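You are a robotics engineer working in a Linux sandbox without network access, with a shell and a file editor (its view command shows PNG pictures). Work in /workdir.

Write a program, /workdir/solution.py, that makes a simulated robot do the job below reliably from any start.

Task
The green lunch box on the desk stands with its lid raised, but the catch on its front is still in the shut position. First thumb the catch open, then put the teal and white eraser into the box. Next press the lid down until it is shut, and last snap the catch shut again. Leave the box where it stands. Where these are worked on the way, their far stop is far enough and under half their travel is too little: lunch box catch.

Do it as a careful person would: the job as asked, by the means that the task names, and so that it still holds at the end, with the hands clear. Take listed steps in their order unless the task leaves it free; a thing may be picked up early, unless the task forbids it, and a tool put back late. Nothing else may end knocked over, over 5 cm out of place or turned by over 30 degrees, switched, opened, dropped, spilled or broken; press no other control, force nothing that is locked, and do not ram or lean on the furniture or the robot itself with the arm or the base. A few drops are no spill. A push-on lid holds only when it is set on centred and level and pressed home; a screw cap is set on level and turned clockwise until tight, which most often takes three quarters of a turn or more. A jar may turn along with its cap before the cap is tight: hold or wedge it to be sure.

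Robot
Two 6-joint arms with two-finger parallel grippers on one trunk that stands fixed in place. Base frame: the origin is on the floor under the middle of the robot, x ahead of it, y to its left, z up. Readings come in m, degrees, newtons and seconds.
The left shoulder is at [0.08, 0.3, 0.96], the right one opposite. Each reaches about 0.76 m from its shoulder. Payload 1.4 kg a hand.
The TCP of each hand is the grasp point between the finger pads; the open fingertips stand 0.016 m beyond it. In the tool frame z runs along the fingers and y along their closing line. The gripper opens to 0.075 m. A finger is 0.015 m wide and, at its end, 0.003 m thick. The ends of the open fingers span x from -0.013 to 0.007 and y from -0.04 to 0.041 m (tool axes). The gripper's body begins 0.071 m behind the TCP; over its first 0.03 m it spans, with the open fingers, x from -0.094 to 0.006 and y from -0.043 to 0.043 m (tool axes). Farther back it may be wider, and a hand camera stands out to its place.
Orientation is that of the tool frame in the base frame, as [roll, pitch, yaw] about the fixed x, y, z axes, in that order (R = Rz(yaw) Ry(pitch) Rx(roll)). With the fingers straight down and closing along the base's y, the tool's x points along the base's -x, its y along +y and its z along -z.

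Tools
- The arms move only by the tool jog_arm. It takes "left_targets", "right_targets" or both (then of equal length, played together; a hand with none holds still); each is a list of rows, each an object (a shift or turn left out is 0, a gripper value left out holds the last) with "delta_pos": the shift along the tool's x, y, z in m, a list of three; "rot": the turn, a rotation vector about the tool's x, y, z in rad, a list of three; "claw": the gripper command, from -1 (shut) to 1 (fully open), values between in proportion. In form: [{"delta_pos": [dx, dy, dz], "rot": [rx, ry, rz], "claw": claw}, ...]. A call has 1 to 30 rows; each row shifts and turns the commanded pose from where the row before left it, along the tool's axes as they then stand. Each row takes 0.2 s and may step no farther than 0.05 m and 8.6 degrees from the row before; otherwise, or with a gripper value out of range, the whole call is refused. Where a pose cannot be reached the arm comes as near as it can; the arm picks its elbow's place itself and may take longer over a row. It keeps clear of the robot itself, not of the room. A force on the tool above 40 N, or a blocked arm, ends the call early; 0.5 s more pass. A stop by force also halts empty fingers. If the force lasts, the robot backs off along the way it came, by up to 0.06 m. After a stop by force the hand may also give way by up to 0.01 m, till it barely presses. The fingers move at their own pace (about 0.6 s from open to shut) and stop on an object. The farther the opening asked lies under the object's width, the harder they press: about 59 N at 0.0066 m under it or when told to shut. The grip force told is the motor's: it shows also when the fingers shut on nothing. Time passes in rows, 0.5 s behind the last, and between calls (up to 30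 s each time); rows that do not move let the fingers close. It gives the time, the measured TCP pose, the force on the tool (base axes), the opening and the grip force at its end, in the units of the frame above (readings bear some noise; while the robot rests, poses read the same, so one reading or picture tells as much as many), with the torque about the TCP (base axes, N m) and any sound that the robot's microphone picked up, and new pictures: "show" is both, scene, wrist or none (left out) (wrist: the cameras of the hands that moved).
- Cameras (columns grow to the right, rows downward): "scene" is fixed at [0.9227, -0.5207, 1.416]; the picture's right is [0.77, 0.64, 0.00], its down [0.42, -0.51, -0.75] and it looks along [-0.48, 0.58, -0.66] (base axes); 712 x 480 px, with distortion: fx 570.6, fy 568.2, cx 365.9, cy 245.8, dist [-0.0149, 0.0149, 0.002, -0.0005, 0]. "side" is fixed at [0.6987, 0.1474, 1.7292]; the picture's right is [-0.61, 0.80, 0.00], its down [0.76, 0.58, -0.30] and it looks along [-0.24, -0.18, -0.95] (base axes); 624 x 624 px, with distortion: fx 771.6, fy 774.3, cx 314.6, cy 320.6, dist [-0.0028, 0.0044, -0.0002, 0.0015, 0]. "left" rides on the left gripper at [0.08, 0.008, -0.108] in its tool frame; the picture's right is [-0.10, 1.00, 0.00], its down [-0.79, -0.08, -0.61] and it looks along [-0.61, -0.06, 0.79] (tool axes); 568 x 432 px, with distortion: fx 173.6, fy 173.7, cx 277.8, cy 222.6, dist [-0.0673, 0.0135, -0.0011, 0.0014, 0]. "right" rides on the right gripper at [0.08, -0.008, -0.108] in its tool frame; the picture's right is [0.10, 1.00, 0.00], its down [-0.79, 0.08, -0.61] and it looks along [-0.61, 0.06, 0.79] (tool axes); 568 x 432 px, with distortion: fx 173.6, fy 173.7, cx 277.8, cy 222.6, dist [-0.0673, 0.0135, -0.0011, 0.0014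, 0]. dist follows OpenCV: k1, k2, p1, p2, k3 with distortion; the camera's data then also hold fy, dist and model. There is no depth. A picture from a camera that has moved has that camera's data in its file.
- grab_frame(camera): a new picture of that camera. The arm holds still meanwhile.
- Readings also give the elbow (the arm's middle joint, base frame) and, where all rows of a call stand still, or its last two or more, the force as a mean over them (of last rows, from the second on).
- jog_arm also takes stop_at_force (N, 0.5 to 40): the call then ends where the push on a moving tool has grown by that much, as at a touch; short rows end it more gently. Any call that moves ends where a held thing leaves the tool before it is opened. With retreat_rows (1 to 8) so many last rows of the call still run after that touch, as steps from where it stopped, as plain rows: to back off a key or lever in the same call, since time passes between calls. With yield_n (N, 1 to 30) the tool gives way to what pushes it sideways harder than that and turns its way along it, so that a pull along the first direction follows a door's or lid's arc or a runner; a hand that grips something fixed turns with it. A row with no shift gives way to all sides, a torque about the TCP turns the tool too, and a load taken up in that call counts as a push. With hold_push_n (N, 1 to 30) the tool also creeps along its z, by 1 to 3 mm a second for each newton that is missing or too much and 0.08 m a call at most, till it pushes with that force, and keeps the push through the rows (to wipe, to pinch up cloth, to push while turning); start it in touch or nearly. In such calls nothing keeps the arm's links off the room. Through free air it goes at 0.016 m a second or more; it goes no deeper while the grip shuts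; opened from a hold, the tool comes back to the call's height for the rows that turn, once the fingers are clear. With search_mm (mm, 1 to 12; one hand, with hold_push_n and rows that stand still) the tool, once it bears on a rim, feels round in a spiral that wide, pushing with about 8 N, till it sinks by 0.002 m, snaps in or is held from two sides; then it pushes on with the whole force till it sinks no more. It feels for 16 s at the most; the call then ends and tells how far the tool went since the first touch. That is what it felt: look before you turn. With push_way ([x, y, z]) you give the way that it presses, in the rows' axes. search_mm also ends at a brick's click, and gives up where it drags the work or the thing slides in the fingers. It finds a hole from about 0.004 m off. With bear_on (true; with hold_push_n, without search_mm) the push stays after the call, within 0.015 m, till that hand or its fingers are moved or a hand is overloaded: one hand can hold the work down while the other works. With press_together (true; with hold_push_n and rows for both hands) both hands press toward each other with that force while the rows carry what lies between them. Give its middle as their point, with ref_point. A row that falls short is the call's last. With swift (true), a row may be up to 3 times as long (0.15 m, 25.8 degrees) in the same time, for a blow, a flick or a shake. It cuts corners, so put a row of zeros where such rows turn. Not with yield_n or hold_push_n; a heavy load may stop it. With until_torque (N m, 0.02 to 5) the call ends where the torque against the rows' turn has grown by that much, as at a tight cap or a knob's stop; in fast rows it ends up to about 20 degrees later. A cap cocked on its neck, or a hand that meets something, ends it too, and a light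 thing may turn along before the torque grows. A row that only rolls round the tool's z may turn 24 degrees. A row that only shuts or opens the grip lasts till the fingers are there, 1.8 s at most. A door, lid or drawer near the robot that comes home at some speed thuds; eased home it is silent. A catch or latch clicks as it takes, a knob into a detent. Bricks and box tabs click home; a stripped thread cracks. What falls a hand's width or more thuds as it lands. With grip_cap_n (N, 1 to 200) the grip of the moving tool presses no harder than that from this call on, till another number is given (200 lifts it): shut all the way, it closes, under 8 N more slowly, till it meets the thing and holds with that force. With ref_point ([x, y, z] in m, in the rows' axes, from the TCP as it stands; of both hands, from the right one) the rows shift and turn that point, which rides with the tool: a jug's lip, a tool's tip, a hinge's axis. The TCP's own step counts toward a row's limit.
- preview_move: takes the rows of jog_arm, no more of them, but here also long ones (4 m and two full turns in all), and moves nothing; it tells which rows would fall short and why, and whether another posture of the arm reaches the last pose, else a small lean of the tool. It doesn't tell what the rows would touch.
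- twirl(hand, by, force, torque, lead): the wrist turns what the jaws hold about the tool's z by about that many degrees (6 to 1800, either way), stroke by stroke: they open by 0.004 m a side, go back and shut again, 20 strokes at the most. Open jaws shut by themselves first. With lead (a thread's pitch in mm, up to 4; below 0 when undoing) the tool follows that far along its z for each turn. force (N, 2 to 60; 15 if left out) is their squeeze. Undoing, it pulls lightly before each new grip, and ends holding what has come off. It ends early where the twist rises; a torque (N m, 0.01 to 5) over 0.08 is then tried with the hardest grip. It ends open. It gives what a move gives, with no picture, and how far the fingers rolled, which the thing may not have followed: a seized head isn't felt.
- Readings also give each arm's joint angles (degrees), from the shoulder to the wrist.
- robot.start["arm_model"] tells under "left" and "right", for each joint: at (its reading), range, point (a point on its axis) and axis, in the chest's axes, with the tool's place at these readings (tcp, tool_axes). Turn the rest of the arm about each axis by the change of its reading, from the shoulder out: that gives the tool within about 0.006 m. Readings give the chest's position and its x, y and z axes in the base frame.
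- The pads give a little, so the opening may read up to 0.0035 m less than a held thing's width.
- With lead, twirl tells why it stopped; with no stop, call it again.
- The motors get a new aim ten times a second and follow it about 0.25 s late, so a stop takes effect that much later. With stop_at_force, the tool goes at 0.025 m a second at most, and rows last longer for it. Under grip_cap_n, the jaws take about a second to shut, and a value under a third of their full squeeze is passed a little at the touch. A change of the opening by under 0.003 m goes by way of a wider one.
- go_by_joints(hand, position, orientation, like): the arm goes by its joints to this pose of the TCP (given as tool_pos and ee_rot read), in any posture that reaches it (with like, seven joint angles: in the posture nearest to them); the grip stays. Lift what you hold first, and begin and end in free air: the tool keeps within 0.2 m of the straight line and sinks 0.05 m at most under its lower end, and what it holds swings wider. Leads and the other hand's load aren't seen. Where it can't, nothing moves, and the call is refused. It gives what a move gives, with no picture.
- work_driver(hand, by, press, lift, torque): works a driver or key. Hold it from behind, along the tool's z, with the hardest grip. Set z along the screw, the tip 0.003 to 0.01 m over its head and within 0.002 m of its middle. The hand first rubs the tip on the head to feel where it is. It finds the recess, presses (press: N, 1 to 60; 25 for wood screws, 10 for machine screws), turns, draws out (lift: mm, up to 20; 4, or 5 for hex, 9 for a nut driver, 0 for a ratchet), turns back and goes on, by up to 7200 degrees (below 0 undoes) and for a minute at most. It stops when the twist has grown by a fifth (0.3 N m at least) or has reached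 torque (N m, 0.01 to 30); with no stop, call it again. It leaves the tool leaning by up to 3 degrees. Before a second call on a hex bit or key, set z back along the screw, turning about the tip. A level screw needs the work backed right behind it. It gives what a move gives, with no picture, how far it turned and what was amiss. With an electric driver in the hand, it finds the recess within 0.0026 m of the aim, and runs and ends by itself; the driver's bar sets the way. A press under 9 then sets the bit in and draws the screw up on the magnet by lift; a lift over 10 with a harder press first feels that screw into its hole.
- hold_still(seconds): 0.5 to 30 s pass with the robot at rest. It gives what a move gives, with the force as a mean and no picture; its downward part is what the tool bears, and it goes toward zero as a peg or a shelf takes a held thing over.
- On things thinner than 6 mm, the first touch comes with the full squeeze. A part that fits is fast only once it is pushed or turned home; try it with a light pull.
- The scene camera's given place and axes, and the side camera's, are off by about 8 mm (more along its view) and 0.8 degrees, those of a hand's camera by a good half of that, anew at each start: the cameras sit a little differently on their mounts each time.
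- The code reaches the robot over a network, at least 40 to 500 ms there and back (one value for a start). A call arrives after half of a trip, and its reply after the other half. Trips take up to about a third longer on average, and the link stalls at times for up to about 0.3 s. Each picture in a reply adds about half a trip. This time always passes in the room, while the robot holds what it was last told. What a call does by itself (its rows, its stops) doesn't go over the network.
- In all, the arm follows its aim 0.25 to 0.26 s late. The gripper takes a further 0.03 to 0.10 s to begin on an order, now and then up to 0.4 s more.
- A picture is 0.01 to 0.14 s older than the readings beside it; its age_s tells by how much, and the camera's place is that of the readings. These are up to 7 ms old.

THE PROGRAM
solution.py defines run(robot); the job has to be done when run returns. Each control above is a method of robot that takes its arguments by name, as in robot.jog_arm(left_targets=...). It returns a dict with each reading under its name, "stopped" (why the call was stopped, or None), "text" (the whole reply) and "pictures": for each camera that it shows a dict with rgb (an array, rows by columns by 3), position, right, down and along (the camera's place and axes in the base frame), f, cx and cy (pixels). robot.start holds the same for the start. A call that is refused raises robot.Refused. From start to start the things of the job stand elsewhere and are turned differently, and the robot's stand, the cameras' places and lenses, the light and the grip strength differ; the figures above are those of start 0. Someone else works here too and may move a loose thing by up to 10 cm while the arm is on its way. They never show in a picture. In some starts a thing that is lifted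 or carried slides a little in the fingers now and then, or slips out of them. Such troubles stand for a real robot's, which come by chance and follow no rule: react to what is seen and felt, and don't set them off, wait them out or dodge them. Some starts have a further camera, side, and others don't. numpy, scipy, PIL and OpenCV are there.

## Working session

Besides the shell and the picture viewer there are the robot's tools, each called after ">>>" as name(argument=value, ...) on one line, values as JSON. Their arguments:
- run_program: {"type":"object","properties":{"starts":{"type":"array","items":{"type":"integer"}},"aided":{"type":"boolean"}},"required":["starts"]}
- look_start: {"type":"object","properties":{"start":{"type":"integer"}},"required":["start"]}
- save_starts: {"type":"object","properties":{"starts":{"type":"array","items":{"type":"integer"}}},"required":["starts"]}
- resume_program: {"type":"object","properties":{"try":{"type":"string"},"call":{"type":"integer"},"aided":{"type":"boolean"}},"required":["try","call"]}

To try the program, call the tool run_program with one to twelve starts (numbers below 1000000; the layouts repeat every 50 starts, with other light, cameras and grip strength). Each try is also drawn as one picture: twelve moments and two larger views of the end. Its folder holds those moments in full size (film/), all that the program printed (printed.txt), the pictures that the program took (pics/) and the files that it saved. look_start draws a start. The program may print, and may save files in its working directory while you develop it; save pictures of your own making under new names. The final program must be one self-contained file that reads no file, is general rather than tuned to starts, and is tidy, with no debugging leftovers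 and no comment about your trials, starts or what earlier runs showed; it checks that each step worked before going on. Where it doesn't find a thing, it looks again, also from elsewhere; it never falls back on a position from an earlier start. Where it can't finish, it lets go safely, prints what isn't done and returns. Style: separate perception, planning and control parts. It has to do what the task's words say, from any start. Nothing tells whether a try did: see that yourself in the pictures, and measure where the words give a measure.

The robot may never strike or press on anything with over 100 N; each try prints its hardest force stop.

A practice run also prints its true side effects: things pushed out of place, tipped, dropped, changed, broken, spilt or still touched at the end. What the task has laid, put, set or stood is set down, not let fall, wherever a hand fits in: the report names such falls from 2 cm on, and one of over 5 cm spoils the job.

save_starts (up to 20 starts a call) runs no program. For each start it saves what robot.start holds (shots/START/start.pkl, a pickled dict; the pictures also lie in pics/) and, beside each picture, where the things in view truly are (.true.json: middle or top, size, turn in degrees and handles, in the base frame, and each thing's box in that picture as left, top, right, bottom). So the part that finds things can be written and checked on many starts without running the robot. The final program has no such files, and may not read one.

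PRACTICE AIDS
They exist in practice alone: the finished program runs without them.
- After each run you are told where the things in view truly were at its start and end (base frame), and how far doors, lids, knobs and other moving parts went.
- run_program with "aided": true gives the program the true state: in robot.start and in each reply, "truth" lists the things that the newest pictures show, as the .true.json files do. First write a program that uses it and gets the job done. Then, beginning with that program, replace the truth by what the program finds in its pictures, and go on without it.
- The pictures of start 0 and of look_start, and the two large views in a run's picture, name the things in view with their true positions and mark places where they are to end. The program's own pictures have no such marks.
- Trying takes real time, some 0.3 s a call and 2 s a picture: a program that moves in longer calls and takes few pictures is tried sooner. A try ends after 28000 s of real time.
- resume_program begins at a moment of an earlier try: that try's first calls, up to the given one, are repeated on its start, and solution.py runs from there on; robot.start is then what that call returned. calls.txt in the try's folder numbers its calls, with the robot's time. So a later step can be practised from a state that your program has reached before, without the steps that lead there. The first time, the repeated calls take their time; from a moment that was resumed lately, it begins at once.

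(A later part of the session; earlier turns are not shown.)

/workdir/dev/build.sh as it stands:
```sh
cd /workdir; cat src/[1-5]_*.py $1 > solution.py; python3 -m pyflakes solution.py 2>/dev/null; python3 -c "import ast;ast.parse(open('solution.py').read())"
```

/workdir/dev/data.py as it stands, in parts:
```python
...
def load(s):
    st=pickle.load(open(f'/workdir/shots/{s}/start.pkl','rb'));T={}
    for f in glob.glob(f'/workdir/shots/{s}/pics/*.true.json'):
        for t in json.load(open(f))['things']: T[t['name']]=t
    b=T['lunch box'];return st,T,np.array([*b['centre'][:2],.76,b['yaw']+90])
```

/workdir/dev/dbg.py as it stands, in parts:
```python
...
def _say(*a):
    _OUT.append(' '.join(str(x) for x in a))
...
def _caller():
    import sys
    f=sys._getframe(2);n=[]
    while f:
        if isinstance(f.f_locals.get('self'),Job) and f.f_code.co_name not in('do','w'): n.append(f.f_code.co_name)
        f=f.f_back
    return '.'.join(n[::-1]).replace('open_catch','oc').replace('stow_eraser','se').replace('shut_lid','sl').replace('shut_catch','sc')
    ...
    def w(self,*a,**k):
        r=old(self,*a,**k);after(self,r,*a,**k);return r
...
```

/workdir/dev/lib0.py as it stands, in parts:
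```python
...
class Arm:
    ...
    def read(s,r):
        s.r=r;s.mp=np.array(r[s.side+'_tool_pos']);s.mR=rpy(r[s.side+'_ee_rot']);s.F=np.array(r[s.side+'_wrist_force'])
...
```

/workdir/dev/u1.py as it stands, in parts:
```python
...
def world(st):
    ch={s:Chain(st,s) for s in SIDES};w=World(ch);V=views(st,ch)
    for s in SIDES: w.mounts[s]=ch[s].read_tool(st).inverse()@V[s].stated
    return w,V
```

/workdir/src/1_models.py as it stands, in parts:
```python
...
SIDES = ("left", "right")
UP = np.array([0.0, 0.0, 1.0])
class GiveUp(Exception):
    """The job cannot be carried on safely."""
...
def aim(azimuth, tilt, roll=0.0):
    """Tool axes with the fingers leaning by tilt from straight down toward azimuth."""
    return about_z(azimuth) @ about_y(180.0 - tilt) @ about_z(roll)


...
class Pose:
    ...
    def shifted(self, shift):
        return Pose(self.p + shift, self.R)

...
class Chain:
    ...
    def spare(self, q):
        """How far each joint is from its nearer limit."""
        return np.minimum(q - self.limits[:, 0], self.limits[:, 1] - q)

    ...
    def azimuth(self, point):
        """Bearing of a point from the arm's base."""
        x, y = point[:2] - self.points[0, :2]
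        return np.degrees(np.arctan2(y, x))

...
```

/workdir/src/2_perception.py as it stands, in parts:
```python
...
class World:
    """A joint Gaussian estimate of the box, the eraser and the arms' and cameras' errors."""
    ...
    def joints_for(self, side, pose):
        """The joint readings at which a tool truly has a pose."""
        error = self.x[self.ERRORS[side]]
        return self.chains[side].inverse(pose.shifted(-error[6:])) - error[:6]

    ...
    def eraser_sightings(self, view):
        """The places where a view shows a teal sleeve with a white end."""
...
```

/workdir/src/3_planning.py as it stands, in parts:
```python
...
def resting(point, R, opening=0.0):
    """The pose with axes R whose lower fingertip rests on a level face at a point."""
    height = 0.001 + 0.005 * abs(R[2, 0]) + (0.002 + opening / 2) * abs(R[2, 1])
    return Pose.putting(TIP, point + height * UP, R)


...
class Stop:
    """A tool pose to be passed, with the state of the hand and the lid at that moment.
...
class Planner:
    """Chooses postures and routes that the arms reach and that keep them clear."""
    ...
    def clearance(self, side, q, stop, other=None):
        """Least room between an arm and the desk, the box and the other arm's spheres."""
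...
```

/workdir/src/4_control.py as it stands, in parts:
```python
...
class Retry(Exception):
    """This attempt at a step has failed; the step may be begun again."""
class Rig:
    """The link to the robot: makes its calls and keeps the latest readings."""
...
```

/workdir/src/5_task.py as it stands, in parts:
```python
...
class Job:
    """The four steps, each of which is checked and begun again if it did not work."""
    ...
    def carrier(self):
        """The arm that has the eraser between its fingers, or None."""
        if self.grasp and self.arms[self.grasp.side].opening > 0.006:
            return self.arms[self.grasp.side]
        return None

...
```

```bash
cd /workdir && cat src/4_control.py src/5_task.py; cat dev/u17.py dev/u1.py dev/u16.py
```

```text
# --------------------------------------------------------------------------------------
# Control
# --------------------------------------------------------------------------------------

class Retry(Exception):
    """This attempt at a step has failed; the step may be begun again."""


class Rig:
    """The link to the robot: makes its calls and keeps the latest readings."""

    def __init__(self, robot):
        self.robot, self.reading, self.sounds = robot, robot.start, ""
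        self.cameras = [name for name in ("scene", "side") if name in robot.start["pictures"]]
        self.world = World({side: Chain(robot.start, side) for side in SIDES})
        self.joints = {side: chain.read_joints(robot.start)
                       for side, chain in self.world.chains.items()}
        self.arms = {side: Arm(self, side) for side in SIDES}

    def call(self, name, **arguments):
        reply = getattr(self.robot, name)(**arguments)
        if "left_tool_pos" in reply:
            self.reading = reply
            for side, chain in self.world.chains.items():
                q = chain.read_joints(reply)
                if np.abs(q - self.joints[side]).max() > 0.1:
                    self.world.arm_moved(side, q - self.joints[side])
                self.joints[side] = q
        self.sounds += str(reply.get("heard", ""))
        return reply

    def view(self, name, reply=None):
        reply = reply or self.call("grab_frame", camera=name)
        openings = {side: arm.opening for side, arm in self.arms.items()}
        return View(name, reply["pictures"][name], dict(self.joints), openings)

    def calibrate(self):
        """Find how the hand cameras sit, by watching the fingers open and shut."""
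        views = {side: [] for side in SIDES}
        for claw in (0.9, 0.35, -0.2, -0.75):
            rows = [dict(claw=claw)] * 3
            reply = self.call("jog_arm", left_targets=rows, right_targets=rows, show="wrist")
            for side in SIDES:
                self.arms[side].claw = claw
                views[side].append(self.view(side, reply))
        for side, chain in self.world.chains.items():
            stated = chain.read_tool(self.reading).inverse() @ views[side][-1].stated
            self.world.mounts[side] = calibrate_mount(views[side], stated)


class Arm:
    """Moves one soft arm to true poses, leading its command by friction and by force."""

    STIFFNESS = np.array([80.0, 80.0, 80.0, 10.0, 10.0, 10.0])
    FRICTION_LAG = np.array([0.18, 0.62, 0.4, 0.33, 0.28, 0.22])
    MOST_BIAS = 0.7
    BRISK, SLOW, GENTLE = 0.03, 0.01, 0.005

    def __init__(self, rig, side):
        self.rig, self.world, self.side = rig, rig.world, side
        self.chain = rig.world.chains[side]
        self.command, self.claw = rig.joints[side], 1.0
        self.bias, self.lag, self.heading = np.zeros(6), self.FRICTION_LAG, np.zeros(6)
        self.pressing = self.adrift = False

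    @property
    def q(self):
        return self.rig.joints[self.side]

    @property
    def opening(self):
        return self.rig.reading[self.side + "_opening"]

    @property
    def tool(self):
        return self.world.tool(self.side, self.q)

    @property
    def tip(self):
        return self.tool.out(TIP)

    def rows(self, start, goal, step):
        """Jog rows along a straight line in joint space, none longer than step."""
        for count in itertools.count(1):
            poses = [self.chain.forward(q) for q in np.linspace(start, goal, count + 1)]
            moves = [a.inverse() @ b for a, b in zip(poses, poses[1:])]
            if all(np.linalg.norm(move.p) <= step
                   and np.linalg.norm(turn_vector(move.R)) <= min(0.13, 6 * step)
                   for move in moves):
                return [dict(delta_pos=move.p.tolist(), rot=turn_vector(move.R).tolist(),
                             claw=self.claw) for move in moves]

    def send(self, commands, step, **options):
        """Play joint commands; a stop on the way ends the attempt."""
        rows = []
        for command in commands:
            command = np.clip(command, self.chain.limits[:, 0] + 2, self.chain.limits[:, 1] - 2)
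            rows += self.rows(self.command, command, step)
            self.command = command
        for first in range(0, len(rows), 30):
            reply = self.rig.call("jog_arm", **{self.side + "_targets": rows[first:first + 30]},
                                  **options)
            if reply["stopped"]:
                self.command, self.adrift = self.q, True
                raise Retry(reply["stopped"])

    def reseat(self):
        """After a stop the commanded pose is unsure; in free air, set it anew."""
        if self.adrift:
            pose = self.chain.forward(self.q)
            angles = Rotation.from_matrix(pose.R).as_euler("xyz", degrees=True)
            self.rig.call("go_by_joints", hand=self.side, position=pose.p.tolist(),
                          orientation=angles.tolist(),
                          like=list(self.rig.reading[self.side + "_joint angles"]))
            self.command, self.bias, self.adrift = self.chain.inverse(pose), np.zeros(6), False

    def follow(self, path, step):
        """Go through joint readings; gives what the joints fall short of the last.

        Each leg first takes up the friction, so that all joints set off together.
        """
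        commands, q, lead = [], self.q, None
        for goal in path:
            heading = np.sign(goal - q) * (np.abs(goal - q) > 0.08)
            if lead is None or np.any(heading != self.heading):
                self.heading, lead = heading, self.bias + heading * self.lag
                commands.append(q + lead)
            commands.append(goal + lead)
            q = goal
        self.send(commands, step)
        return q - self.q

    def learn(self, shortfall, share=1.0):
        """Lead later commands by what a move in free air fell short."""
        shortfall = share * np.clip(shortfall, -1, 1)
        self.bias = np.clip(self.bias + 0.7 * shortfall, -self.MOST_BIAS, self.MOST_BIAS)
        self.lag = np.clip(self.lag + 0.3 * shortfall * self.heading,
                           0.3 * self.FRICTION_LAG, 1.6 * self.FRICTION_LAG)

    def fly(self, path):
        """Go briskly through free air."""
        self.bias = self.bias / 2
        self.learn(self.follow(path, self.BRISK), 0.5)

    def move(self, poses, step=SLOW):
        """Go through true poses along straight lines; gives the joints' shortfall."""
        path, start = [], self.tool
        for pose in poses:
            count = 1 + int(start.gap(pose)[0] / 0.025)
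            path += [self.world.joints_for(self.side, start.toward(pose, (k + 1) / count))
                     for k in range(count)]
            start = pose
        return self.follow(path, step)

    def settle(self, pose, tolerance=0.0015, step=SLOW):
        """Move to a true pose in free air and take out what friction leaves of the way."""
        for _ in range(4):
            if np.linalg.norm(pose.out(TIP) - self.tip) < tolerance:
                break
            self.learn(self.move([pose], step))

    def press(self, pose, force, step=SLOW):
        """Lean on what the fingertips meet at a true pose, with a force in base axes."""
        q = self.world.joints_for(self.side, pose)
        lead = np.degrees(self.chain.tip_levers(q) @ force / self.STIFFNESS)
        self.send([q + self.bias + lead], step)

    def ease(self):
        """Take away the push while the hand stays where it is."""
        self.pressing = False
        self.send([self.q + self.bias], self.SLOW)

    def set_opening(self, opening):
        """Ask for an opening, which the fingers take on during the next move."""
        self.claw = float(np.clip(2 * opening / FULL_OPENING - 1, -1, 1))

    def grip(self, opening, force=200):
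        self.set_opening(opening)
        rows = [dict(claw=self.claw)] * 4
        self.rig.call("jog_arm", **{self.side + "_targets": rows}, grip_cap_n=force)



# --------------------------------------------------------------------------------------
# The job
# --------------------------------------------------------------------------------------

class Job:
    """The four steps, each of which is checked and begun again if it did not work."""

    FLOOR_FORCE, LID_FORCE, GRIP_FORCE = 8, 12, 25
    ATTEMPTS = 6

    def __init__(self, robot):
        self.rig = Rig(robot)
        self.world, self.arms = self.rig.world, self.rig.arms
        self.planner = Planner(self.world)
        self.steps = [("open the catch", self.open_catch),
                      ("put the eraser into the box", self.stow_eraser),
                      ("press the lid shut", self.shut_lid),
                      ("snap the catch shut", self.shut_catch)]
        self.attempt = 0
        self.grasp = None
        self.lid_pressed_for = None

    def do(self):
        self.rig.calibrate()
        self.find_box()
        while self.steps:
            name, step = self.steps[0]
            for self.attempt in range(self.ATTEMPTS):
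                try:
                    if self.attempt:
                        self.withdraw()
                        self.find_box()
                    step()
                    break
                except Retry as trouble:
                    print(f"Could not yet {name}: {trouble}.")
            else:
                raise GiveUp("every attempt failed")
            self.steps.pop(0)

    def abandon(self):
        """Put a held eraser back where it was taken, and take the hands away."""
        self.withdraw()
        if self.carrier:
            arm, eraser = self.carrier, self.world.eraser()
            self.travel(arm, eraser @ self.grasp["above"])
            self.set_down(arm, self.grasp, eraser)
            self.park(arm)

    # Looking

    def all_views(self):
        return [self.rig.view(name) for name in self.rig.cameras + list(SIDES)]

    def find_box(self):
        """Search for the box, if need be with the hands looking from higher up."""
        for posts in ((), (0.24, 25), (0.32, 12)):
            if posts:
                for arm in self.arms.values():
                    arm.fly([self.planner.rest(arm.side, *posts)])
            if self.world.find_box(self.all_views()):
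                return
        raise GiveUp("the lunch box is not to be seen")

    def look(self, *arms, fixed=False, catch=False):
        """Check the box through the arms' cameras, and through the fixed ones if asked."""
        views = [self.rig.view(name)
                 for name in [arm.side for arm in arms] + fixed * self.rig.cameras]
        if not self.world.track_box(views, catch):
            raise Retry("the box is not where it was")
        return views

    def find_eraser(self):
        """Search for the eraser, if need be with a hand going round the box."""
        world = self.world
        if world.find_eraser(self.look(*self.arms.values(), fixed=True)):
            return
        for place in self.planner.SEARCH_PLACES:
            plan = self.planner.lookout(world.box().out(place))
            if plan:
                arm = self.take_turn(plan.side)
                arm.set_opening(FULL_OPENING)
                self.travel(arm, plan["look"])
                if world.find_eraser(self.look(arm, fixed=True)):
                    return
        raise GiveUp("the eraser is not to be seen")

    def spot_eraser(self, arm, place):
        """Look for the eraser through a hand's camera, at a place first; tells if it is seen."""
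        view = self.rig.view(arm.side)
        self.world.track_box([view])
        return self.world.track_eraser(view, place) or self.world.find_eraser([view])

    # Getting about

    @property
    def carrier(self):
        """The arm that has the eraser between its fingers, or None."""
        if self.grasp and self.arms[self.grasp.side].opening > 0.006:
            return self.arms[self.grasp.side]
        return None

    def state_of(self, arm):
        if arm is self.carrier:
            return Stop(opening=arm.opening, load=self.grasp.grip.load())
        return Stop(opening=max(arm.opening, (arm.claw + 1) / 2 * FULL_OPENING))

    def box_axis(self, index):
        return self.world.box().R[:, index]

    def route_to(self, arm, q):
        other = self.arms[other_side(arm.side)]
        spheres = self.planner.arm_spheres(other.side, other.q, self.state_of(other))
        return self.planner.route(arm.side, arm.q, q, self.state_of(arm), spheres)

    def travel(self, arm, pose):
        arm.fly(self.route_to(arm, self.world.joints_for(arm.side, pose)))

    def park(self, arm):
        rest = self.planner.rest(arm.side)
        if np.abs(rest - arm.q).max() > 5:
            arm.fly(self.route_to(arm, rest))

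    def take_turn(self, side):
        """Park the other arm, and give the one that is to work alone."""
        self.park(self.arms[other_side(side)])
        return self.arms[side]

    def approach(self, plan, name):
        """Take an arm to a stop that lies clear of the box, and put it right by sight."""
        arm, stop = self.arms[plan.side], plan.stops[name]
        if arm is not self.carrier and abs(arm.opening - stop.opening) > 0.003:
            arm.grip(stop.opening)
        margin = 0.012 * (UP - self.box_axis(0))
        self.travel(arm, (self.world.box() @ stop.pose).shifted(margin))
        self.look(arm, fixed=True)
        arm.settle(self.world.box() @ stop.pose, 0.003)
        return arm

    def withdraw(self):
        """Take both hands off the things and to their rests, a pressing one last."""
        self.lid_pressed_for = None
        for arm in sorted(self.arms.values(), key=lambda arm: arm.pressing):
            state = self.state_of(arm)
            low = arm.tip[2] < self.world.desk + 0.05
            if low or self.planner.clearance(arm.side, arm.q, state) < 0.015:
                arm.ease()
                arm.move([self.planner.way_out(arm.side, arm.q, state)])
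                self.world.box_touched()
        for arm in sorted(self.arms.values(), key=lambda arm: arm.tip[0]):
            self.park(arm)
            arm.reseat()

    def hold_down(self, plan, force):
        """Pin the box to the desk with one hand's fingertips."""
        arm = self.approach(plan, "above")
        arm.settle(self.world.box() @ plan["near"], 0.003)
        self.look(arm)
        press = self.world.box() @ plan["press"]
        arm.move([press], Arm.GENTLE)
        arm.press(press, -force * UP)
        arm.pressing = True
        self.world.box_touched()

    def let_up(self, plan):
        arm = self.arms[plan.side]
        arm.ease()
        arm.move([arm.tool.shifted(0.015 * UP), self.world.box() @ plan["above"]])
        self.world.box_touched()
        self.park(arm)

    # The catch

    def open_catch(self):
        world = self.world
        hold, work = self.planner.best_pair(self.planner.floor_holds, self.planner.catch_openings)
        self.hold_down(hold, self.FLOOR_FORCE)
        arm = self.approach(work, "above")
        arm.settle(world.box() @ work["behind"].shifted(0.012 * UP), 0.003)
        self.look(arm)
        box = world.box()
        arm.settle(box @ work["behind"], step=Arm.GENTLE)
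        hook = box @ work["hook"]
        pull = unit(hook.R[:, 0] - 0.5 * self.box_axis(0))
        arm.move([hook], Arm.GENTLE)
        for force in (2.5, 3.5, 4.5, 6.0, 7.5, 9.0):
            arm.press(hook, force * pull, Arm.GENTLE)
            if (hook.out(TIP) - arm.tip) @ self.box_axis(0) > 0.012:
                break
        else:
            raise Retry("the catch does not give")
        arm.move([box @ work["over"], box @ work["flat"]], Arm.GENTLE)
        arm.press(box @ work["flat"], -1.5 * UP, Arm.GENTLE)
        arm.move([box @ work["over"], box @ work["above"]])
        world.box_touched()
        self.look(arm, fixed=True, catch=True)
        self.park(arm)
        self.let_up(hold)
        if world.catch < 0.8 * CATCH_TRAVEL:
            raise Retry(f"the catch stands at only {world.catch:.0f} degrees")

    def reach_under_catch(self, arm, work):
        """Slide the fingertips under the open catch without meeting its lip."""
        box = self.world.box()
        for dip in (0.0, 0.004, 0.007):
            low, under = (box @ work[name].shifted(-dip * UP) for name in ("low", "under"))
            arm.settle(low, 0.003, Arm.GENTLE)
            arm.learn(arm.move([low.toward(under, 0.4)], Arm.GENTLE))
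            arm.move([under], Arm.GENTLE)
            short, _, high = box.into(arm.tip) - work["under"].out(TIP)
            if short > -0.005 and high < 0.008:
                return
        raise Retry("the fingers do not get under the catch")

    def shut_catch(self):
        world = self.world
        hold, work = self.lid_pressed_for or self.press_lid()
        arm = self.approach(work, "before")
        self.look(arm)
        self.reach_under_catch(arm, work)
        self.rig.sounds = ""
        box = world.box()
        home = box @ work["home"]
        arm.learn(arm.move([box @ work["rising"], box @ work["upright"]], 0.004))
        arm.move([home], 0.004)
        for force in (2.0, 3.5, 5.0):
            beyond, _, high = (arm.tip - home.out(TIP)) @ box.R
            if "click" in self.rig.sounds or beyond > 0.005 or high < -0.01:
                break
            arm.press(home, force * self.box_axis(0), Arm.GENTLE)
        arm.ease()
        arm.move([home.shifted(-0.03 * self.box_axis(0))])
        world.box_touched()
        self.look(*self.arms.values(), fixed=True, catch=True)
        self.park(arm)
        self.let_up(hold)
        if world.catch > (20 if "click" in self.rig.sounds else 6):
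            raise Retry(f"the catch still stands at {world.catch:.0f} degrees")
        self.look(*self.arms.values(), fixed=True)
        self.check_lid()

    # The eraser

    def stow_eraser(self):
        """Carry the eraser into the box, by way of the desk if the grasp has to change."""
        world, put_in_box = self.world, functools.cache(self.planner.put_in_box)
        if not self.carrier:
            self.grasp = None
            self.find_eraser()
        for _ in range(3):
            if not self.carrier:
                if world.in_box(world.eraser().p):
                    self.withdraw()
                    return
                self.pick(put_in_box)
            grip = self.grasp.grip
            plan = put_in_box(grip) or self.planner.put_on_desk(grip, put_in_box)
            if not plan:
                raise GiveUp("the hand cannot take the eraser to the box")
            arm = self.approach(plan, "above")
            self.set_down(arm, plan, world.box())
            world.box_touched()
            if not self.spot_eraser(arm, world.box().out(plan["down"].out(TIP))):
                raise Retry("the eraser is not where it was put")
        raise Retry("the eraser is not in the box")

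    def pick(self, put_in_box):
        for _ in range(4):
            grasp = self.planner.grasp(put_in_box)
            arm = self.take_turn(grasp.side)
            if self.close_in(arm, grasp):
                break
        else:
            raise Retry("the eraser keeps showing elsewhere")
        down = self.world.eraser() @ grasp["down"]
        self.lower(arm, down, 0.006)
        arm.grip(0.0, self.GRIP_FORCE)
        width = ERASER_LENGTH if grasp.grip.lengthwise else ERASER_WIDTH
        if not 0.008 < arm.opening < width + 0.006:
            arm.grip(grasp.stops["down"].opening)
            raise Retry("the fingers did not get the eraser squarely")
        self.grasp = grasp
        arm.settle(down.shifted(self.planner.CARRY_HEIGHT * UP), 0.005)
        self.check_hold()

    def close_in(self, arm, grasp):
        """Bring the open hand just over the eraser; tells if the grasp still suits it."""
        world, planned = self.world, self.world.eraser()

        def suits(leeway):
            before = world.eraser()
            if not self.spot_eraser(arm, before.p):
                raise Retry("the eraser is not where it was")
            return (before.gap(world.eraser())[0] < leeway and planned.gap(world.eraser())[1] < 15
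                    and self.planner.rate(grasp, world.eraser()))

        arm.set_opening(grasp.stops["above"].opening)
        self.travel(arm, (planned @ grasp["above"]).shifted(0.015 * UP))
        if not suits(0.035):
            return False
        arm.settle((world.eraser() @ grasp["down"]).shifted(0.03 * UP), 0.003)
        return suits(0.015)

    def lower(self, arm, pose, beyond):
        """Take the fingertips down until they, or what they hold, rest at a pose."""
        arm.settle(pose.shifted(0.02 * UP), 0.002)
        arm.move([pose.shifted(-beyond * UP)], Arm.GENTLE)

    def set_down(self, arm, plan, frame):
        self.lower(arm, frame @ plan["down"], 0.002)
        self.check_hold()
        arm.grip(plan.stops["down"].opening)
        self.grasp = None
        arm.settle(frame @ plan["above"], 0.005)

    def check_hold(self):
        if not self.carrier:
            raise Retry("the eraser has slipped out")

    # The lid

    def shut_lid(self):
        self.look(*self.arms.values(), fixed=True)
        if self.world.lid > 12:
            self.lower_lid()
        self.lid_pressed_for = self.press_lid()

    def lower_lid(self):
        """Tip the lid forward with one finger and let it down on the other."""
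        world, bite = self.world, 0.004 + 0.002 * self.attempt
        ways = itertools.chain(*(self.planner.lid_closings(side, bite) for side in SIDES))
        plan = next(iter(self.planner.best(ways, world.box())), None)
        if not plan:
            raise GiveUp("the lid is out of reach")

        def poses(kind):
            return [world.box() @ plan[name] for name in plan.stops if name.startswith(kind)]

        arm = self.approach(plan, "before")
        arm.settle(world.box() @ plan["around"], 0.002)
        self.look(arm)
        arm.move(poses("tip"), Arm.GENTLE)
        world.box_touched()
        self.look(arm, fixed=True)
        if world.lid > 66:
            raise Retry("the lid did not come forward")
        arm.set_opening(FULL_OPENING)
        arm.move(poses("lower")[:-1], 0.007)
        self.look(arm, fixed=True)
        arm.move(poses("lower")[-1:], Arm.GENTLE)
        out = world.box() @ plan["out"]
        arm.move([out], 0.003)
        arm.move([out.shifted(0.04 * UP - 0.03 * self.box_axis(0))])
        self.look(arm, fixed=True)
        self.park(arm)
        if world.lid > 12:
            raise Retry(f"the lid still stands at {world.lid:.0f} degrees")

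    def press_lid(self):
        """Press the lid home and keep it so; gives the plans to hold it and to shut the catch."""
        hold, work = self.planner.best_pair(self.planner.lid_holds, self.planner.catch_closings)
        self.hold_down(hold, self.LID_FORCE)
        self.look(self.arms[hold.side], fixed=True)
        self.check_lid()
        return hold, work

    def check_lid(self):
        if self.world.lid > 3.5:
            raise Retry(f"the lid still stands at {self.world.lid:.0f} degrees")


def run(robot):
    job = Job(robot)
    try:
        job.do()
    except (GiveUp, robot.Refused) as reason:
        print(f"Not done: {', '.join(name for name, _ in job.steps)} ({reason}).")
        for _ in range(3):
            with contextlib.suppress(Retry, GiveUp, robot.Refused):
                job.abandon()
                break
    else:
        print("Done: the eraser is in the lunch box, and lid and catch are shut.")
exec(open('dev/u5.py').read().split('for s in eval')[0])
rng=np.random.default_rng(int(sys.argv[2]))
for s in eval(sys.argv[1]):
    st,T,x=load(s);w,V=world(st);w.x[:4]=x;e=T['eraser'];P=Planner(w);o=f'{s} b{x[0]:.2f},{x[1]:.2f}'
    w.x[4:6]=105,80;pib=functools.cache(P.put_in_box);t=time.time()
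    for i in range(8):
        while True:
            a=rng.uniform(-1.3,1.3);d=rng.uniform(.06,.1);w.x[6:9]=e['centre'][0]+d*np.cos(a),e['centre'][1]+d*np.sin(a),e['yaw']+rng.uniform(-30,30)
            l=w.box().into(w.eraser().p)
            if l[1]>.135: break
        o+=f' ({w.x[6]:.2f},{w.x[7]:.2f},{w.x[8]%180:.0f})'
        try:
            g=P.grasp(pib);p=pib(g.grip);o+=f'{g.side[0]}{g.grip.tilt}{"L"*g.grip.lengthwise}'+('' if p else 'R')
        except GiveUp: o+='XXX'
    print(o,f'{time.time()-t:.0f}s',flush=True)
import sys,pickle,time,glob;sys.path.insert(0,'dev')
exec(open('src/1_models.py').read()+open('src/2_perception.py').read())
from data import load
np.set_printoptions(precision=1,suppress=True,linewidth=200)
def views(r,chains,names=None):
    J={s:c.read_joints(r) for s,c in chains.items()};O={s:r[s+'_opening'] for s in SIDES}
    return {n:View(n,p,J,O) for n,p in r['pictures'].items()}
def world(st):
    ch={s:Chain(st,s) for s in SIDES};w=World(ch);V=views(st,ch)
    for s in SIDES: w.mounts[s]=ch[s].read_tool(st).inverse()@V[s].stated
    return w,V
exec(open('dev/u5.py').read().split('for s in eval')[0])
for s in eval(sys.argv[1]):
    st,T,x=load(s);w,V=world(st);w.x[:4]=x;P=Planner(w);w.x[4:6]=0,80
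    try: h,k=P.best_pair(P.lid_holds,P.catch_closings);print(s,desc(h,'press'),desc(k,'home'),end=' | ')
    except GiveUp: print(s,'NONE')
```

```bash
cd /workdir && cat dev/u5.py | head -30; cat dev/data.py; python3 - <<'E'
import sys
sys.argv=['x','[]']
exec(open('dev/u5.py').read().split('for s in eval')[0])
for s in range(35):
    st,T,x=load(s);e=T['eraser']
    print(s,np.round(np.array(x[:2])*1000),round(x[3]),np.round(np.array(e['centre'][:2])*1000),round(e['yaw']), np.round(st['chest position'],3).tolist())
E
```

```text
exec(open('dev/u1.py').read());exec(open('src/3_planning.py').read())
def desc(p,n):
    P=p[n];z=P.R[:,2];tip=P.out(TIP)*1000;az=np.degrees(np.arctan2(z[1],z[0]));t=np.degrees(np.arccos(-z[2]))
    roll=np.degrees(turn_vector(aim(az,t).T@P.R)[2])
    return f"{p.side[0]}{p.cost:.1f}({tip[0]:.0f},{tip[1]:.0f} a{az:.0f} t{t:.0f} r{roll:.0f})"
for s in eval(sys.argv[1]):
    st,T,x=load(s);w,V=world(st);w.x[:4]=x;e=T['eraser'];w.x[6:9]=*e['centre'][:2],e['yaw'];P=Planner(w);t=time.time();o=f'{s} b{x[0]:.2f},{x[1]:.2f} '
    try: h,k=P.best_pair(P.floor_holds,P.catch_openings);o+=desc(h,'press')+desc(k,'hook')
    except GiveUp: o+='NONE'
    w.x[5]=80;tr=P.transfer('left');o+=' | '+(desc(tr[0],'grip')+desc(tr[1],'put') if tr else 'NONE')+' | '
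    for lid in(75,105):
        w.x[4]=lid;b=P.best(itertools.chain(P.lid_closings('right'),P.lid_closings('left')),w.box());o+=f'{b[0].side[0]}{b[0].cost:.1f} ' if b else 'NONE '
    w.x[4]=0
    try: h,k=P.best_pair(P.lid_holds,P.catch_closings);o+='| '+desc(h,'press')+desc(k,'home')
    except GiveUp: o+='NONE'
    print(o,f'{time.time()-t:.0f}s',flush=True)
import pickle,json,glob,numpy as np
def load(s):
    st=pickle.load(open(f'/workdir/shots/{s}/start.pkl','rb'));T={}
    for f in glob.glob(f'/workdir/shots/{s}/pics/*.true.json'):
        for t in json.load(open(f))['things']: T[t['name']]=t
    b=T['lunch box'];return st,T,np.array([*b['centre'][:2],.76,b['yaw']+90])
0 [659. -86.] 10 [593. 167.] 87 [0.0, -0.0, 0.96]
1 [519. -50.] 0 [429. 154.] -130 [-0.0, 0.0, 0.96]
2 [463. -62.] 15 [426. 156.] -120 [0.0, 0.0, 0.96]
3 [ 609. -100.] 0 [655. 100.] 101 [-0.0, -0.0, 0.96]
4 [501. -87.] -4 [651. 166.] 155 [-0.0, -0.0, 0.96]
5 [570. -50.] 0 [462. 175.] 57 [0.0, -0.0, 0.96]
6 [577. -94.] 11 [563. 160.] 140 [-0.0, 0.0, 0.96]
7 [539. -50.] 0 [420.  77.] 145 [0.0, 0.0, 0.96]
8 [ 515. -150.] 0 [541. 159.] 41 [0.0, -0.0, 0.96]
9 [ 543. -124.] 0 [533. 185.] -154 [-0.0, -0.0, 0.96]
10 [ 600. -179.] 0 [490. -10.] -97 [-0.0, 0.0, 0.96]
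11 [ 571. -215.] 0 [567. 143.] -171 [-0.0, 0.0, 0.96]
12 [611. -90.] 9 [568. 209.] 65 [-0.0, 0.0, 0.96]
13 [ 517. -155.] 7 [532. 151.] -129 [0.0, -0.0, 0.96]
14 [504. -84.] 12 [588. 122.] 113 [0.0, 0.0, 0.96]
15 [ 526. -140.] 3 [658. 154.] -133 [-0.0, 0.0, 0.96]
16 [ 542. -120.] -12 [668.  51.] 57 [0.0, 0.0, 0.96]
17 [ 533. -203.] -10 [577.  29.] -115 [-0.0, -0.0, 0.96]
18 [564. -43.] -2 [633. 186.] -77 [-0.0, 0.0, 0.96]
19 [502. -85.] 11 [454. 123.] -116 [-0.0, -0.0, 0.96]
20 [ 502. -166.] 10 [485. 205.] 157 [-0.0, -0.0, 0.96]
21 [ 579. -189.] 1 [444.  42.] -118 [0.0, -0.0, 0.96]
22 [507. -91.] -1 [465. 241.] -163 [-0.0, -0.0, 0.96]
23 [593. -56.] 4 [466. 234.] 146 [-0.0, 0.0, 0.96]
24 [ 459. -146.] -11 [526. 101.] -46 [0.0, 0.0, 0.96]
25 [ 518. -205.] 7 [598.  49.] 152 [-0.0, -0.0, 0.96]
26 [ 556. -214.] -2 [609.  38.] 37 [0.0, 0.0, 0.96]
27 [ 566. -148.] -15 [665.  42.] -109 [0.0, 0.0, 0.96]
28 [ 450. -133.] 10 [508. 116.] 86 [0.0, -0.0, 0.96]
29 [ 614. -100.] 0 [575. 134.] -12 [0.0, 0.0, 0.96]
30 [ 511. -169.] -11 [502. 117.] -42 [0.0, -0.0, 0.96]
31 [ 531. -126.] -4 [515. 228.] -39 [-0.0, 0.0, 0.96]
32 [471. -67.] -9 [451. 289.] 105 [-0.0, 0.0, 0.96]
33 [ 594. -100.] 0 [484.  89.] -174 [0.0, -0.0, 0.96]
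34 [ 531. -113.] 10 [570. 241.] 100 [0.0, 0.0, 0.96]
```

```bash
cd /workdir && ls runs; grep -h "ERASER" runs/*/trace.txt | awk '{print}' | cut -c1-170 | tail -70
```

```text
003_start8
004_start0
004_start1
004_start10
004_start16
004_start24
004_start28
004_start3
004_start5
005_start8
006_start8
007_start8
008_start8
009_start8
010_start0
010_start12
010_start28
011_start0
011_start11
011_start16
011_start26
012_start11
012_start26
013_start10
013_start11
013_start21
013_start24
013_start26
013_start27
  50 ERASER[9] True left hits 0.92 at 0.596 0.171 88 ([0.593, 0.167, 0.766], 87.0, 0)
  52 ERASER[11] True left hits 0.97 at 0.596 0.173 87 ([0.593, 0.167, 0.766], 87.0, 0)
  73 ERASER[14] False right hits nan at 0.596 0.173 87 ([0.648, -0.045, 0.77], 150.0, 0)
  73 ERASER[15] True scene hits 0.95 at 0.649 -0.040 149 ([0.648, -0.045, 0.77], 150.0, 0)
  49 ERASER[7] True left hits 0.92 at 0.573 0.205 51 ([0.568, 0.209, 0.766], 65.0, 0)
  51 ERASER[9] True left hits 0.97 at 0.572 0.211 64 ([0.568, 0.209, 0.766], 65.0, 0)
  53 ERASER[11] True left hits 0.87 at 0.574 0.213 63 ([0.568, 0.209, 0.766], 65.0, 0)
  77 ERASER[14] True right hits 0.90 at 0.610 -0.047 -45 ([0.599, -0.05, 0.77], -18.0, 0)
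  44 ERASER[7] True scene hits 1.00 at 0.509 0.110 86 ([0.508, 0.116, 0.766], 86.0, 0)
  46 ERASER[9] True left hits 0.83 at 0.507 0.112 86 ([0.508, 0.116, 0.766], 86.0, 0)
  59 ERASER[13] True scene hits 0.93 at 0.459 0.098 82 ([0.458, 0.104, 0.766], 83.0, 0)
  61 ERASER[15] True right hits 1.00 at 0.456 0.107 83 ([0.458, 0.104, 0.766], 83.0, 0)
  63 ERASER[17] True right hits 1.00 at 0.457 0.108 81 ([0.458, 0.104, 0.766], 83.0, 0)
  85 ERASER[20] True scene hits 1.00 at 0.440 -0.143 22 ([0.443, -0.135, 0.77], 22.0, 0)
  45 ERASER[7] True le:0.51 ri:0.45 sc:0.33 le10/10 at 598,169,92 ([0.593, 0.167, 0.766], 87.0, 0)
  47 ERASER[9] True le:0.51 le8/25 at 596,172,87 ([0.593, 0.167, 0.766], 87.0, 0)
  51 ERASER[11] False le9 at 596,171,87 ([0.584, 0.228, 0.766], 83.0, 0)
  51 ERASER[12] True le:0.48 le10/38 at 585,235,83 ([0.584, 0.228, 0.766], 83.0, 0)
  53 ERASER[14] True le:0.50 le9/24 at 586,234,83 ([0.584, 0.228, 0.766], 83.0, 0)
  56 ERASER[16] True le:0.47 le9/26 at 585,236,84 ([0.584, 0.228, 0.766], 83.0, 0)
  73 ERASER[19] True le:0.47 le8/20 at 659,-49,149 ([0.649, -0.045, 0.77], 149.0, 0)
  43 ERASER[7] True le:0.45 ri:0.46 sc:0.41 le8/11 at 573,137,201 ([0.567, 0.143, 0.766], -171.0, 0)
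  45 ERASER[9] True ri:0.54 ri9/26 at 573,152,189 ([0.567, 0.143, 0.766], -171.0, 0)
  47 ERASER[11] True ri:0.50 ri8/26 at 564,146,189 ([0.567, 0.143, 0.766], -171.0, 0)
  49 ERASER[13] True ri:0.47 ri7/24 at 591,159,187 ([0.567, 0.143, 0.766], -171.0, 0)
  52 ERASER[15] True le:0.47 le9/27 at 575,142,188 ([0.567, 0.143, 0.766], -171.0, 0)
  54 ERASER[17] True le:0.47 le10/26 at 574,141,188 ([0.567, 0.143, 0.766], -171.0, 0)
  71 ERASER[20] True le:0.48 le10/25 at 542,4,164 ([0.538, 0.007, 0.766], 165.0, 0)
  74 ERASER[22] True ri:0.51 ri9/24 at 543,4,165 ([0.538, 0.007, 0.766], 165.0, 0)
  77 ERASER[24] False ri8 at 542,4,165 ([0.549, -0.075, 0.766], 166.0, 0)
  77 ERASER[25] True ri:0.50 ri10/23 at 551,-79,164 ([0.549, -0.075, 0.766], 166.0, 0)
  79 ERASER[27] True ri:0.52 ri10/22 at 553,-79,164 ([0.549, -0.075, 0.766], 166.0, 0)
  81 ERASER[29] True ri:0.50 ri10/22 at 553,-79,164 ([0.549, -0.075, 0.766], 166.0, 0)
  99 ERASER[32] True ri:0.52 ri8/22 at 573,-217,189 ([0.566, -0.217, 0.77], -170.0, 0)
  43 ERASER[7] True le:0.49 ri:0.35 sc:0.47 sc9/18 at 669,45,56 ([0.668, 0.051, 0.766], 57.0, 0)
  45 ERASER[9] True le:0.53 le8/29 at 667,47,57 ([0.668, 0.051, 0.766], 57.0, 0)
  47 ERASER[11] False le8 at 667,47,57 ([0.637, 0.114, 0.766], 48.0, 0)
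  47 ERASER[12] True le:0.55 le8/50 at 637,112,47 ([0.637, 0.114, 0.766], 48.0, 0)
  49 ERASER[14] True le:0.52 le8/29 at 636,113,48 ([0.637, 0.114, 0.766], 48.0, 0)
  52 ERASER[16] True le:0.55 le8/32 at 635,117,49 ([0.637, 0.114, 0.766], 48.0, 0)
  70 ERASER[19] True le:0.44 le10/29 at 545,-107,66 ([0.543, -0.103, 0.77], 65.0, 0)
  47 ERASER[7] True le:0.53 ri:0.45 sc:0.50 sc10/22 at 599,35,38 ([0.609, 0.038, 0.766], 37.0, 0)
  49 ERASER[9] True ri:0.56 ri10/25 at 604,45,37 ([0.609, 0.038, 0.766], 37.0, 0)
  51 ERASER[11] True ri:0.54 ri10/26 at 605,45,34 ([0.609, 0.038, 0.766], 37.0, 0)
  68 ERASER[14] True ri:0.52 ri7/27 at 542,-217,9 ([0.548, -0.215, 0.77], 10.0, 0)
  44 ERASER[7] True le:0.45 ri:0.41 sc:0.39 sc8/20 at 480,-11,256 ([0.49, -0.01, 0.766], -97.0, 0)
  46 ERASER[9] True ri:0.52 ri10/22 at 484,-10,263 ([0.49, -0.01, 0.766], -97.0, 0)
  51 ERASER[11] True ri:0.40 ri9/25 at 485,-11,263 ([0.49, -0.01, 0.766], -97.0, 0)
  66 ERASER[14] True ri:0.54 ri7/23 at 591,-184,194 ([0.595, -0.181, 0.77], -167.0, 0)
  43 ERASER[7] True le:0.45 ri:0.48 sc:0.40 le9/10 at 569,142,183 ([0.567, 0.143, 0.766], -171.0, 0)
  45 ERASER[9] True ri:0.54 ri9/25 at 575,151,188 ([0.567, 0.143, 0.766], -171.0, 0)
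  47 ERASER[11] True ri:0.53 ri9/26 at 572,151,189 ([0.567, 0.143, 0.766], -171.0, 0)
  51 ERASER[13] True ri:0.51 ri9/27 at 574,148,189 ([0.567, 0.143, 0.766], -171.0, 0)
  68 ERASER[16] True ri:0.51 ri10/21 at 581,-216,188 ([0.572, -0.216, 0.77], -170.0, 0)
  45 ERASER[7] True le:0.47 ri:0.38 sc:0.27 le7/11 at 451,51,241 ([0.444, 0.042, 0.766], -118.0, 0)
  47 ERASER[9] True ri:0.52 ri10/23 at 450,46,243 ([0.444, 0.042, 0.766], -118.0, 0)
  49 ERASER[11] True ri:0.52 ri10/24 at 454,47,243 ([0.444, 0.042, 0.766], -118.0, 0)
  66 ERASER[14] True ri:0.54 ri8/23 at 586,-185,195 ([0.574, -0.19, 0.77], -168.0, 0)
  41 ERASER[7] True le:0.41 ri:0.46 sc:0.45 sc9/18 at 516,103,314 ([0.526, 0.101, 0.766], -46.0, 0)
  43 ERASER[9] True le:0.47 le8/28 at 517,103,314 ([0.526, 0.101, 0.766], -46.0, 0)
  45 ERASER[11] True le:0.44 le9/30 at 517,106,314 ([0.526, 0.101, 0.766], -46.0, 0)
  63 ERASER[14] True le:0.43 le7/28 at 456,-127,313 ([0.459, -0.125, 0.77], -47.0, 0)
  42 ERASER[7] True le:0.53 ri:0.42 sc:0.50 sc10/21 at 598,35,40 ([0.609, 0.038, 0.766], 37.0, 0)
  44 ERASER[9] True ri:0.56 ri8/25 at 605,42,37 ([0.609, 0.038, 0.766], 37.0, 0)
  46 ERASER[11] True ri:0.54 ri9/26 at 607,45,34 ([0.609, 0.038, 0.766], 37.0, 0)
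  61 ERASER[14] True ri:0.52 ri8/26 at 545,-223,7 ([0.551, -0.219, 0.77], 11.0, 0)
  39 ERASER[7] True le:0.51 ri:0.36 sc:0.45 sc9/22 at 660,41,250 ([0.665, 0.042, 0.766], -109.0, 0)
  41 ERASER[9] True le:0.58 le8/29 at 662,42,250 ([0.665, 0.042, 0.766], -109.0, 0)
  44 ERASER[11] True le:0.56 le8/32 at 661,42,253 ([0.665, 0.042, 0.766], -109.0, 0)
  63 ERASER[14] True le:0.50 le8/28 at 574,-131,253 ([0.567, -0.128, 0.77], -120.0, 0)
```

```bash
cd /workdir && cat > dev/u18.py <<'E'
exec(open('dev/u5.py').read().split('for s in eval')[0])
st,T,x=load(16);w,V=world(st);w.x[:4]=x;w.x[4:6]=105,80;P=Planner(w)
print(w.chains['left'].limits.T, w.chains['left'].points)
for ex,ey in ((.70,.05),(.73,.05),(.76,.05),(.73,.15),(.76,.15),(.76,.25)):
  for side in SIDES[:1]:
    o=f'{ex},{ey} {side}:'
    for swing in (-60,-40,-20,0,20,40,60):
        good=[]
        for tilt in range(0,86,5):
            p=np.array([ex,ey,.76]);h=w.chains[side].azimuth(p)+swing
            pose=resting(p,aim(h,tilt));sp=np.min([w.chains[side].spare(w.joints_for(side,pose.shifted(d*UP))) for d in (0,.062)],axis=0)
            if np.all(sp>=P.LEAST_SPARE):
                q=w.joints_for(side,pose);c=P.clearance(side,q,Stop(pose,.05))
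                good.append(f'{tilt}' + ('' if c>.002 else '!'))
        o+=f' [{swing}: {good[0] if good else ""}-{good[-1] if good else ""} n{sum("!" not in g for g in good)}]'
    print(o)
E
python3 dev/u18.py '[]'
```

```text
[[-148.  -88.    2.  -88.    2. -118.]
 [ 173.  118.  175.   88.  178.  118.]] [[0.1 0.3 0.9]
 [0.1 0.3 1. ]
 [0.2 0.3 1.2]
 [0.4 0.3 1.1]
 [0.5 0.3 1.1]
 [0.4 0.3 1. ]]
0.7,0.05 left: [-60: - n0] [-40: 65!-85! n0] [-20: 55!-85! n0] [0: 50-85! n1] [20: 55!-85! n0] [40: 65!-85! n0] [60: - n0]
0.73,0.05 left: [-60: - n0] [-40: 80!-85! n0] [-20: 60!-85! n0] [0: 55!-85! n0] [20: 60!-85! n0] [40: 80!-85! n0] [60: - n0]
0.76,0.05 left: [-60: - n0] [-40: - n0] [-20: 75!-85! n0] [0: 65!-85! n0] [20: 75!-85! n0] [40: - n0] [60: - n0]
0.73,0.15 left: [-60: - n0] [-40: 65!-85! n0] [-20: 55!-85! n0] [0: 50-85! n1] [20: 55!-85! n0] [40: 65!-85! n0] [60: - n0]
0.76,0.15 left: [-60: - n0] [-40: 80!-85! n0] [-20: 60!-85! n0] [0: 60!-85! n0] [20: 60!-85! n0] [40: 80!-85! n0] [60: - n0]
0.76,0.25 left: [-60: - n0] [-40: 70!-85! n0] [-20: 55!-85! n0] [0: 55!-85! n0] [20: 55!-85! n0] [40: 70!-85! n0] [60: - n0]
```

```bash
cd /workdir && cat > dev/fault.py <<'E'


_FAULTS = {(463,-62):'slip_mid', (539,-50):'slip_lift', (450,-133):'slip_over', (471,-67):'hidden', (515,-150):'giveup', (570,-50):'displaced'}
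_F = dict(kind=None, done=False, job=None)
_old_init=Job.__init__
def _init(self,robot):
    _old_init(self,robot);_F['job']=self
    tr=robot.start['truth'];tr=tr if isinstance(tr,list) else list(tr.values())
    b=[t for t in tr if t['name']=='lunch box'][0]
    _F['kind']=_FAULTS.get((round(b['centre'][0]*1000),round(b['centre'][1]*1000)));_say('FAULT',_F['kind'])
Job.__init__=_init
_old_call=Rig.call
def _fcall(self,name,**k):
    job,kind=_F['job'],_F['kind']
    if job and not _F['done'] and name=='jog_arm' and job.carrier:
        side=job.carrier.side;key=side+'_targets';c=_caller()
        share=None
        if kind=='slip_lift' and c.endswith('pick'): share=0.6
        if kind=='slip_mid' and c.endswith('travel'): share=0.45
        if kind=='slip_over' and c.endswith('approach'): share=0.8
        if kind=='giveup' and c.endswith('approach'):
            _F['done']=True
            def boom(*a): raise GiveUp('injected')
            job.lower_saved=job.set_down
            def once(*a):
                job.set_down=job.lower_saved;boom()
            job.set_down=once
        if share and key in k:
            _F['done']=True;rows=k[key][:max(1,int(share*len(k[key])))]
            rows=rows+[dict(claw=0.2)]*3+[dict(claw=-1)]*3
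            r=dict(_old_call(self,name,**{key:rows}));r['stopped']='injected slip';return r
    return _old_call(self,name,**k)
Rig.call=_fcall
_old_fe=World.find_eraser
_C=[0]
def _fe(self,views):
    if _F['kind']=='hidden' and _C[0]<7:
        _C[0]+=1;_say('  hidden',_C[0],[(v.name,[round(s.score,2) for s in self.eraser_sightings(v)]) for v in views]);return False
    return _old_fe(self,views)
World.find_eraser=_fe
_old_look=Job.look
_D={}
def _look(self,*a,**k):
    if _F['kind']=='displaced':
        c=_caller()
        for tag in ('oc','sl.lower_lid','sc'):
            if c==tag and tag not in _D:
                _D[tag]=1;raise Retry('injected')
    return _old_look(self,*a,**k)
Job.look=_look
E
cat dev/dbg.py dev/fault.py > dev/dbgf.py && sh dev/build.sh dev/dbgf.py
```

```text
(no output)
```

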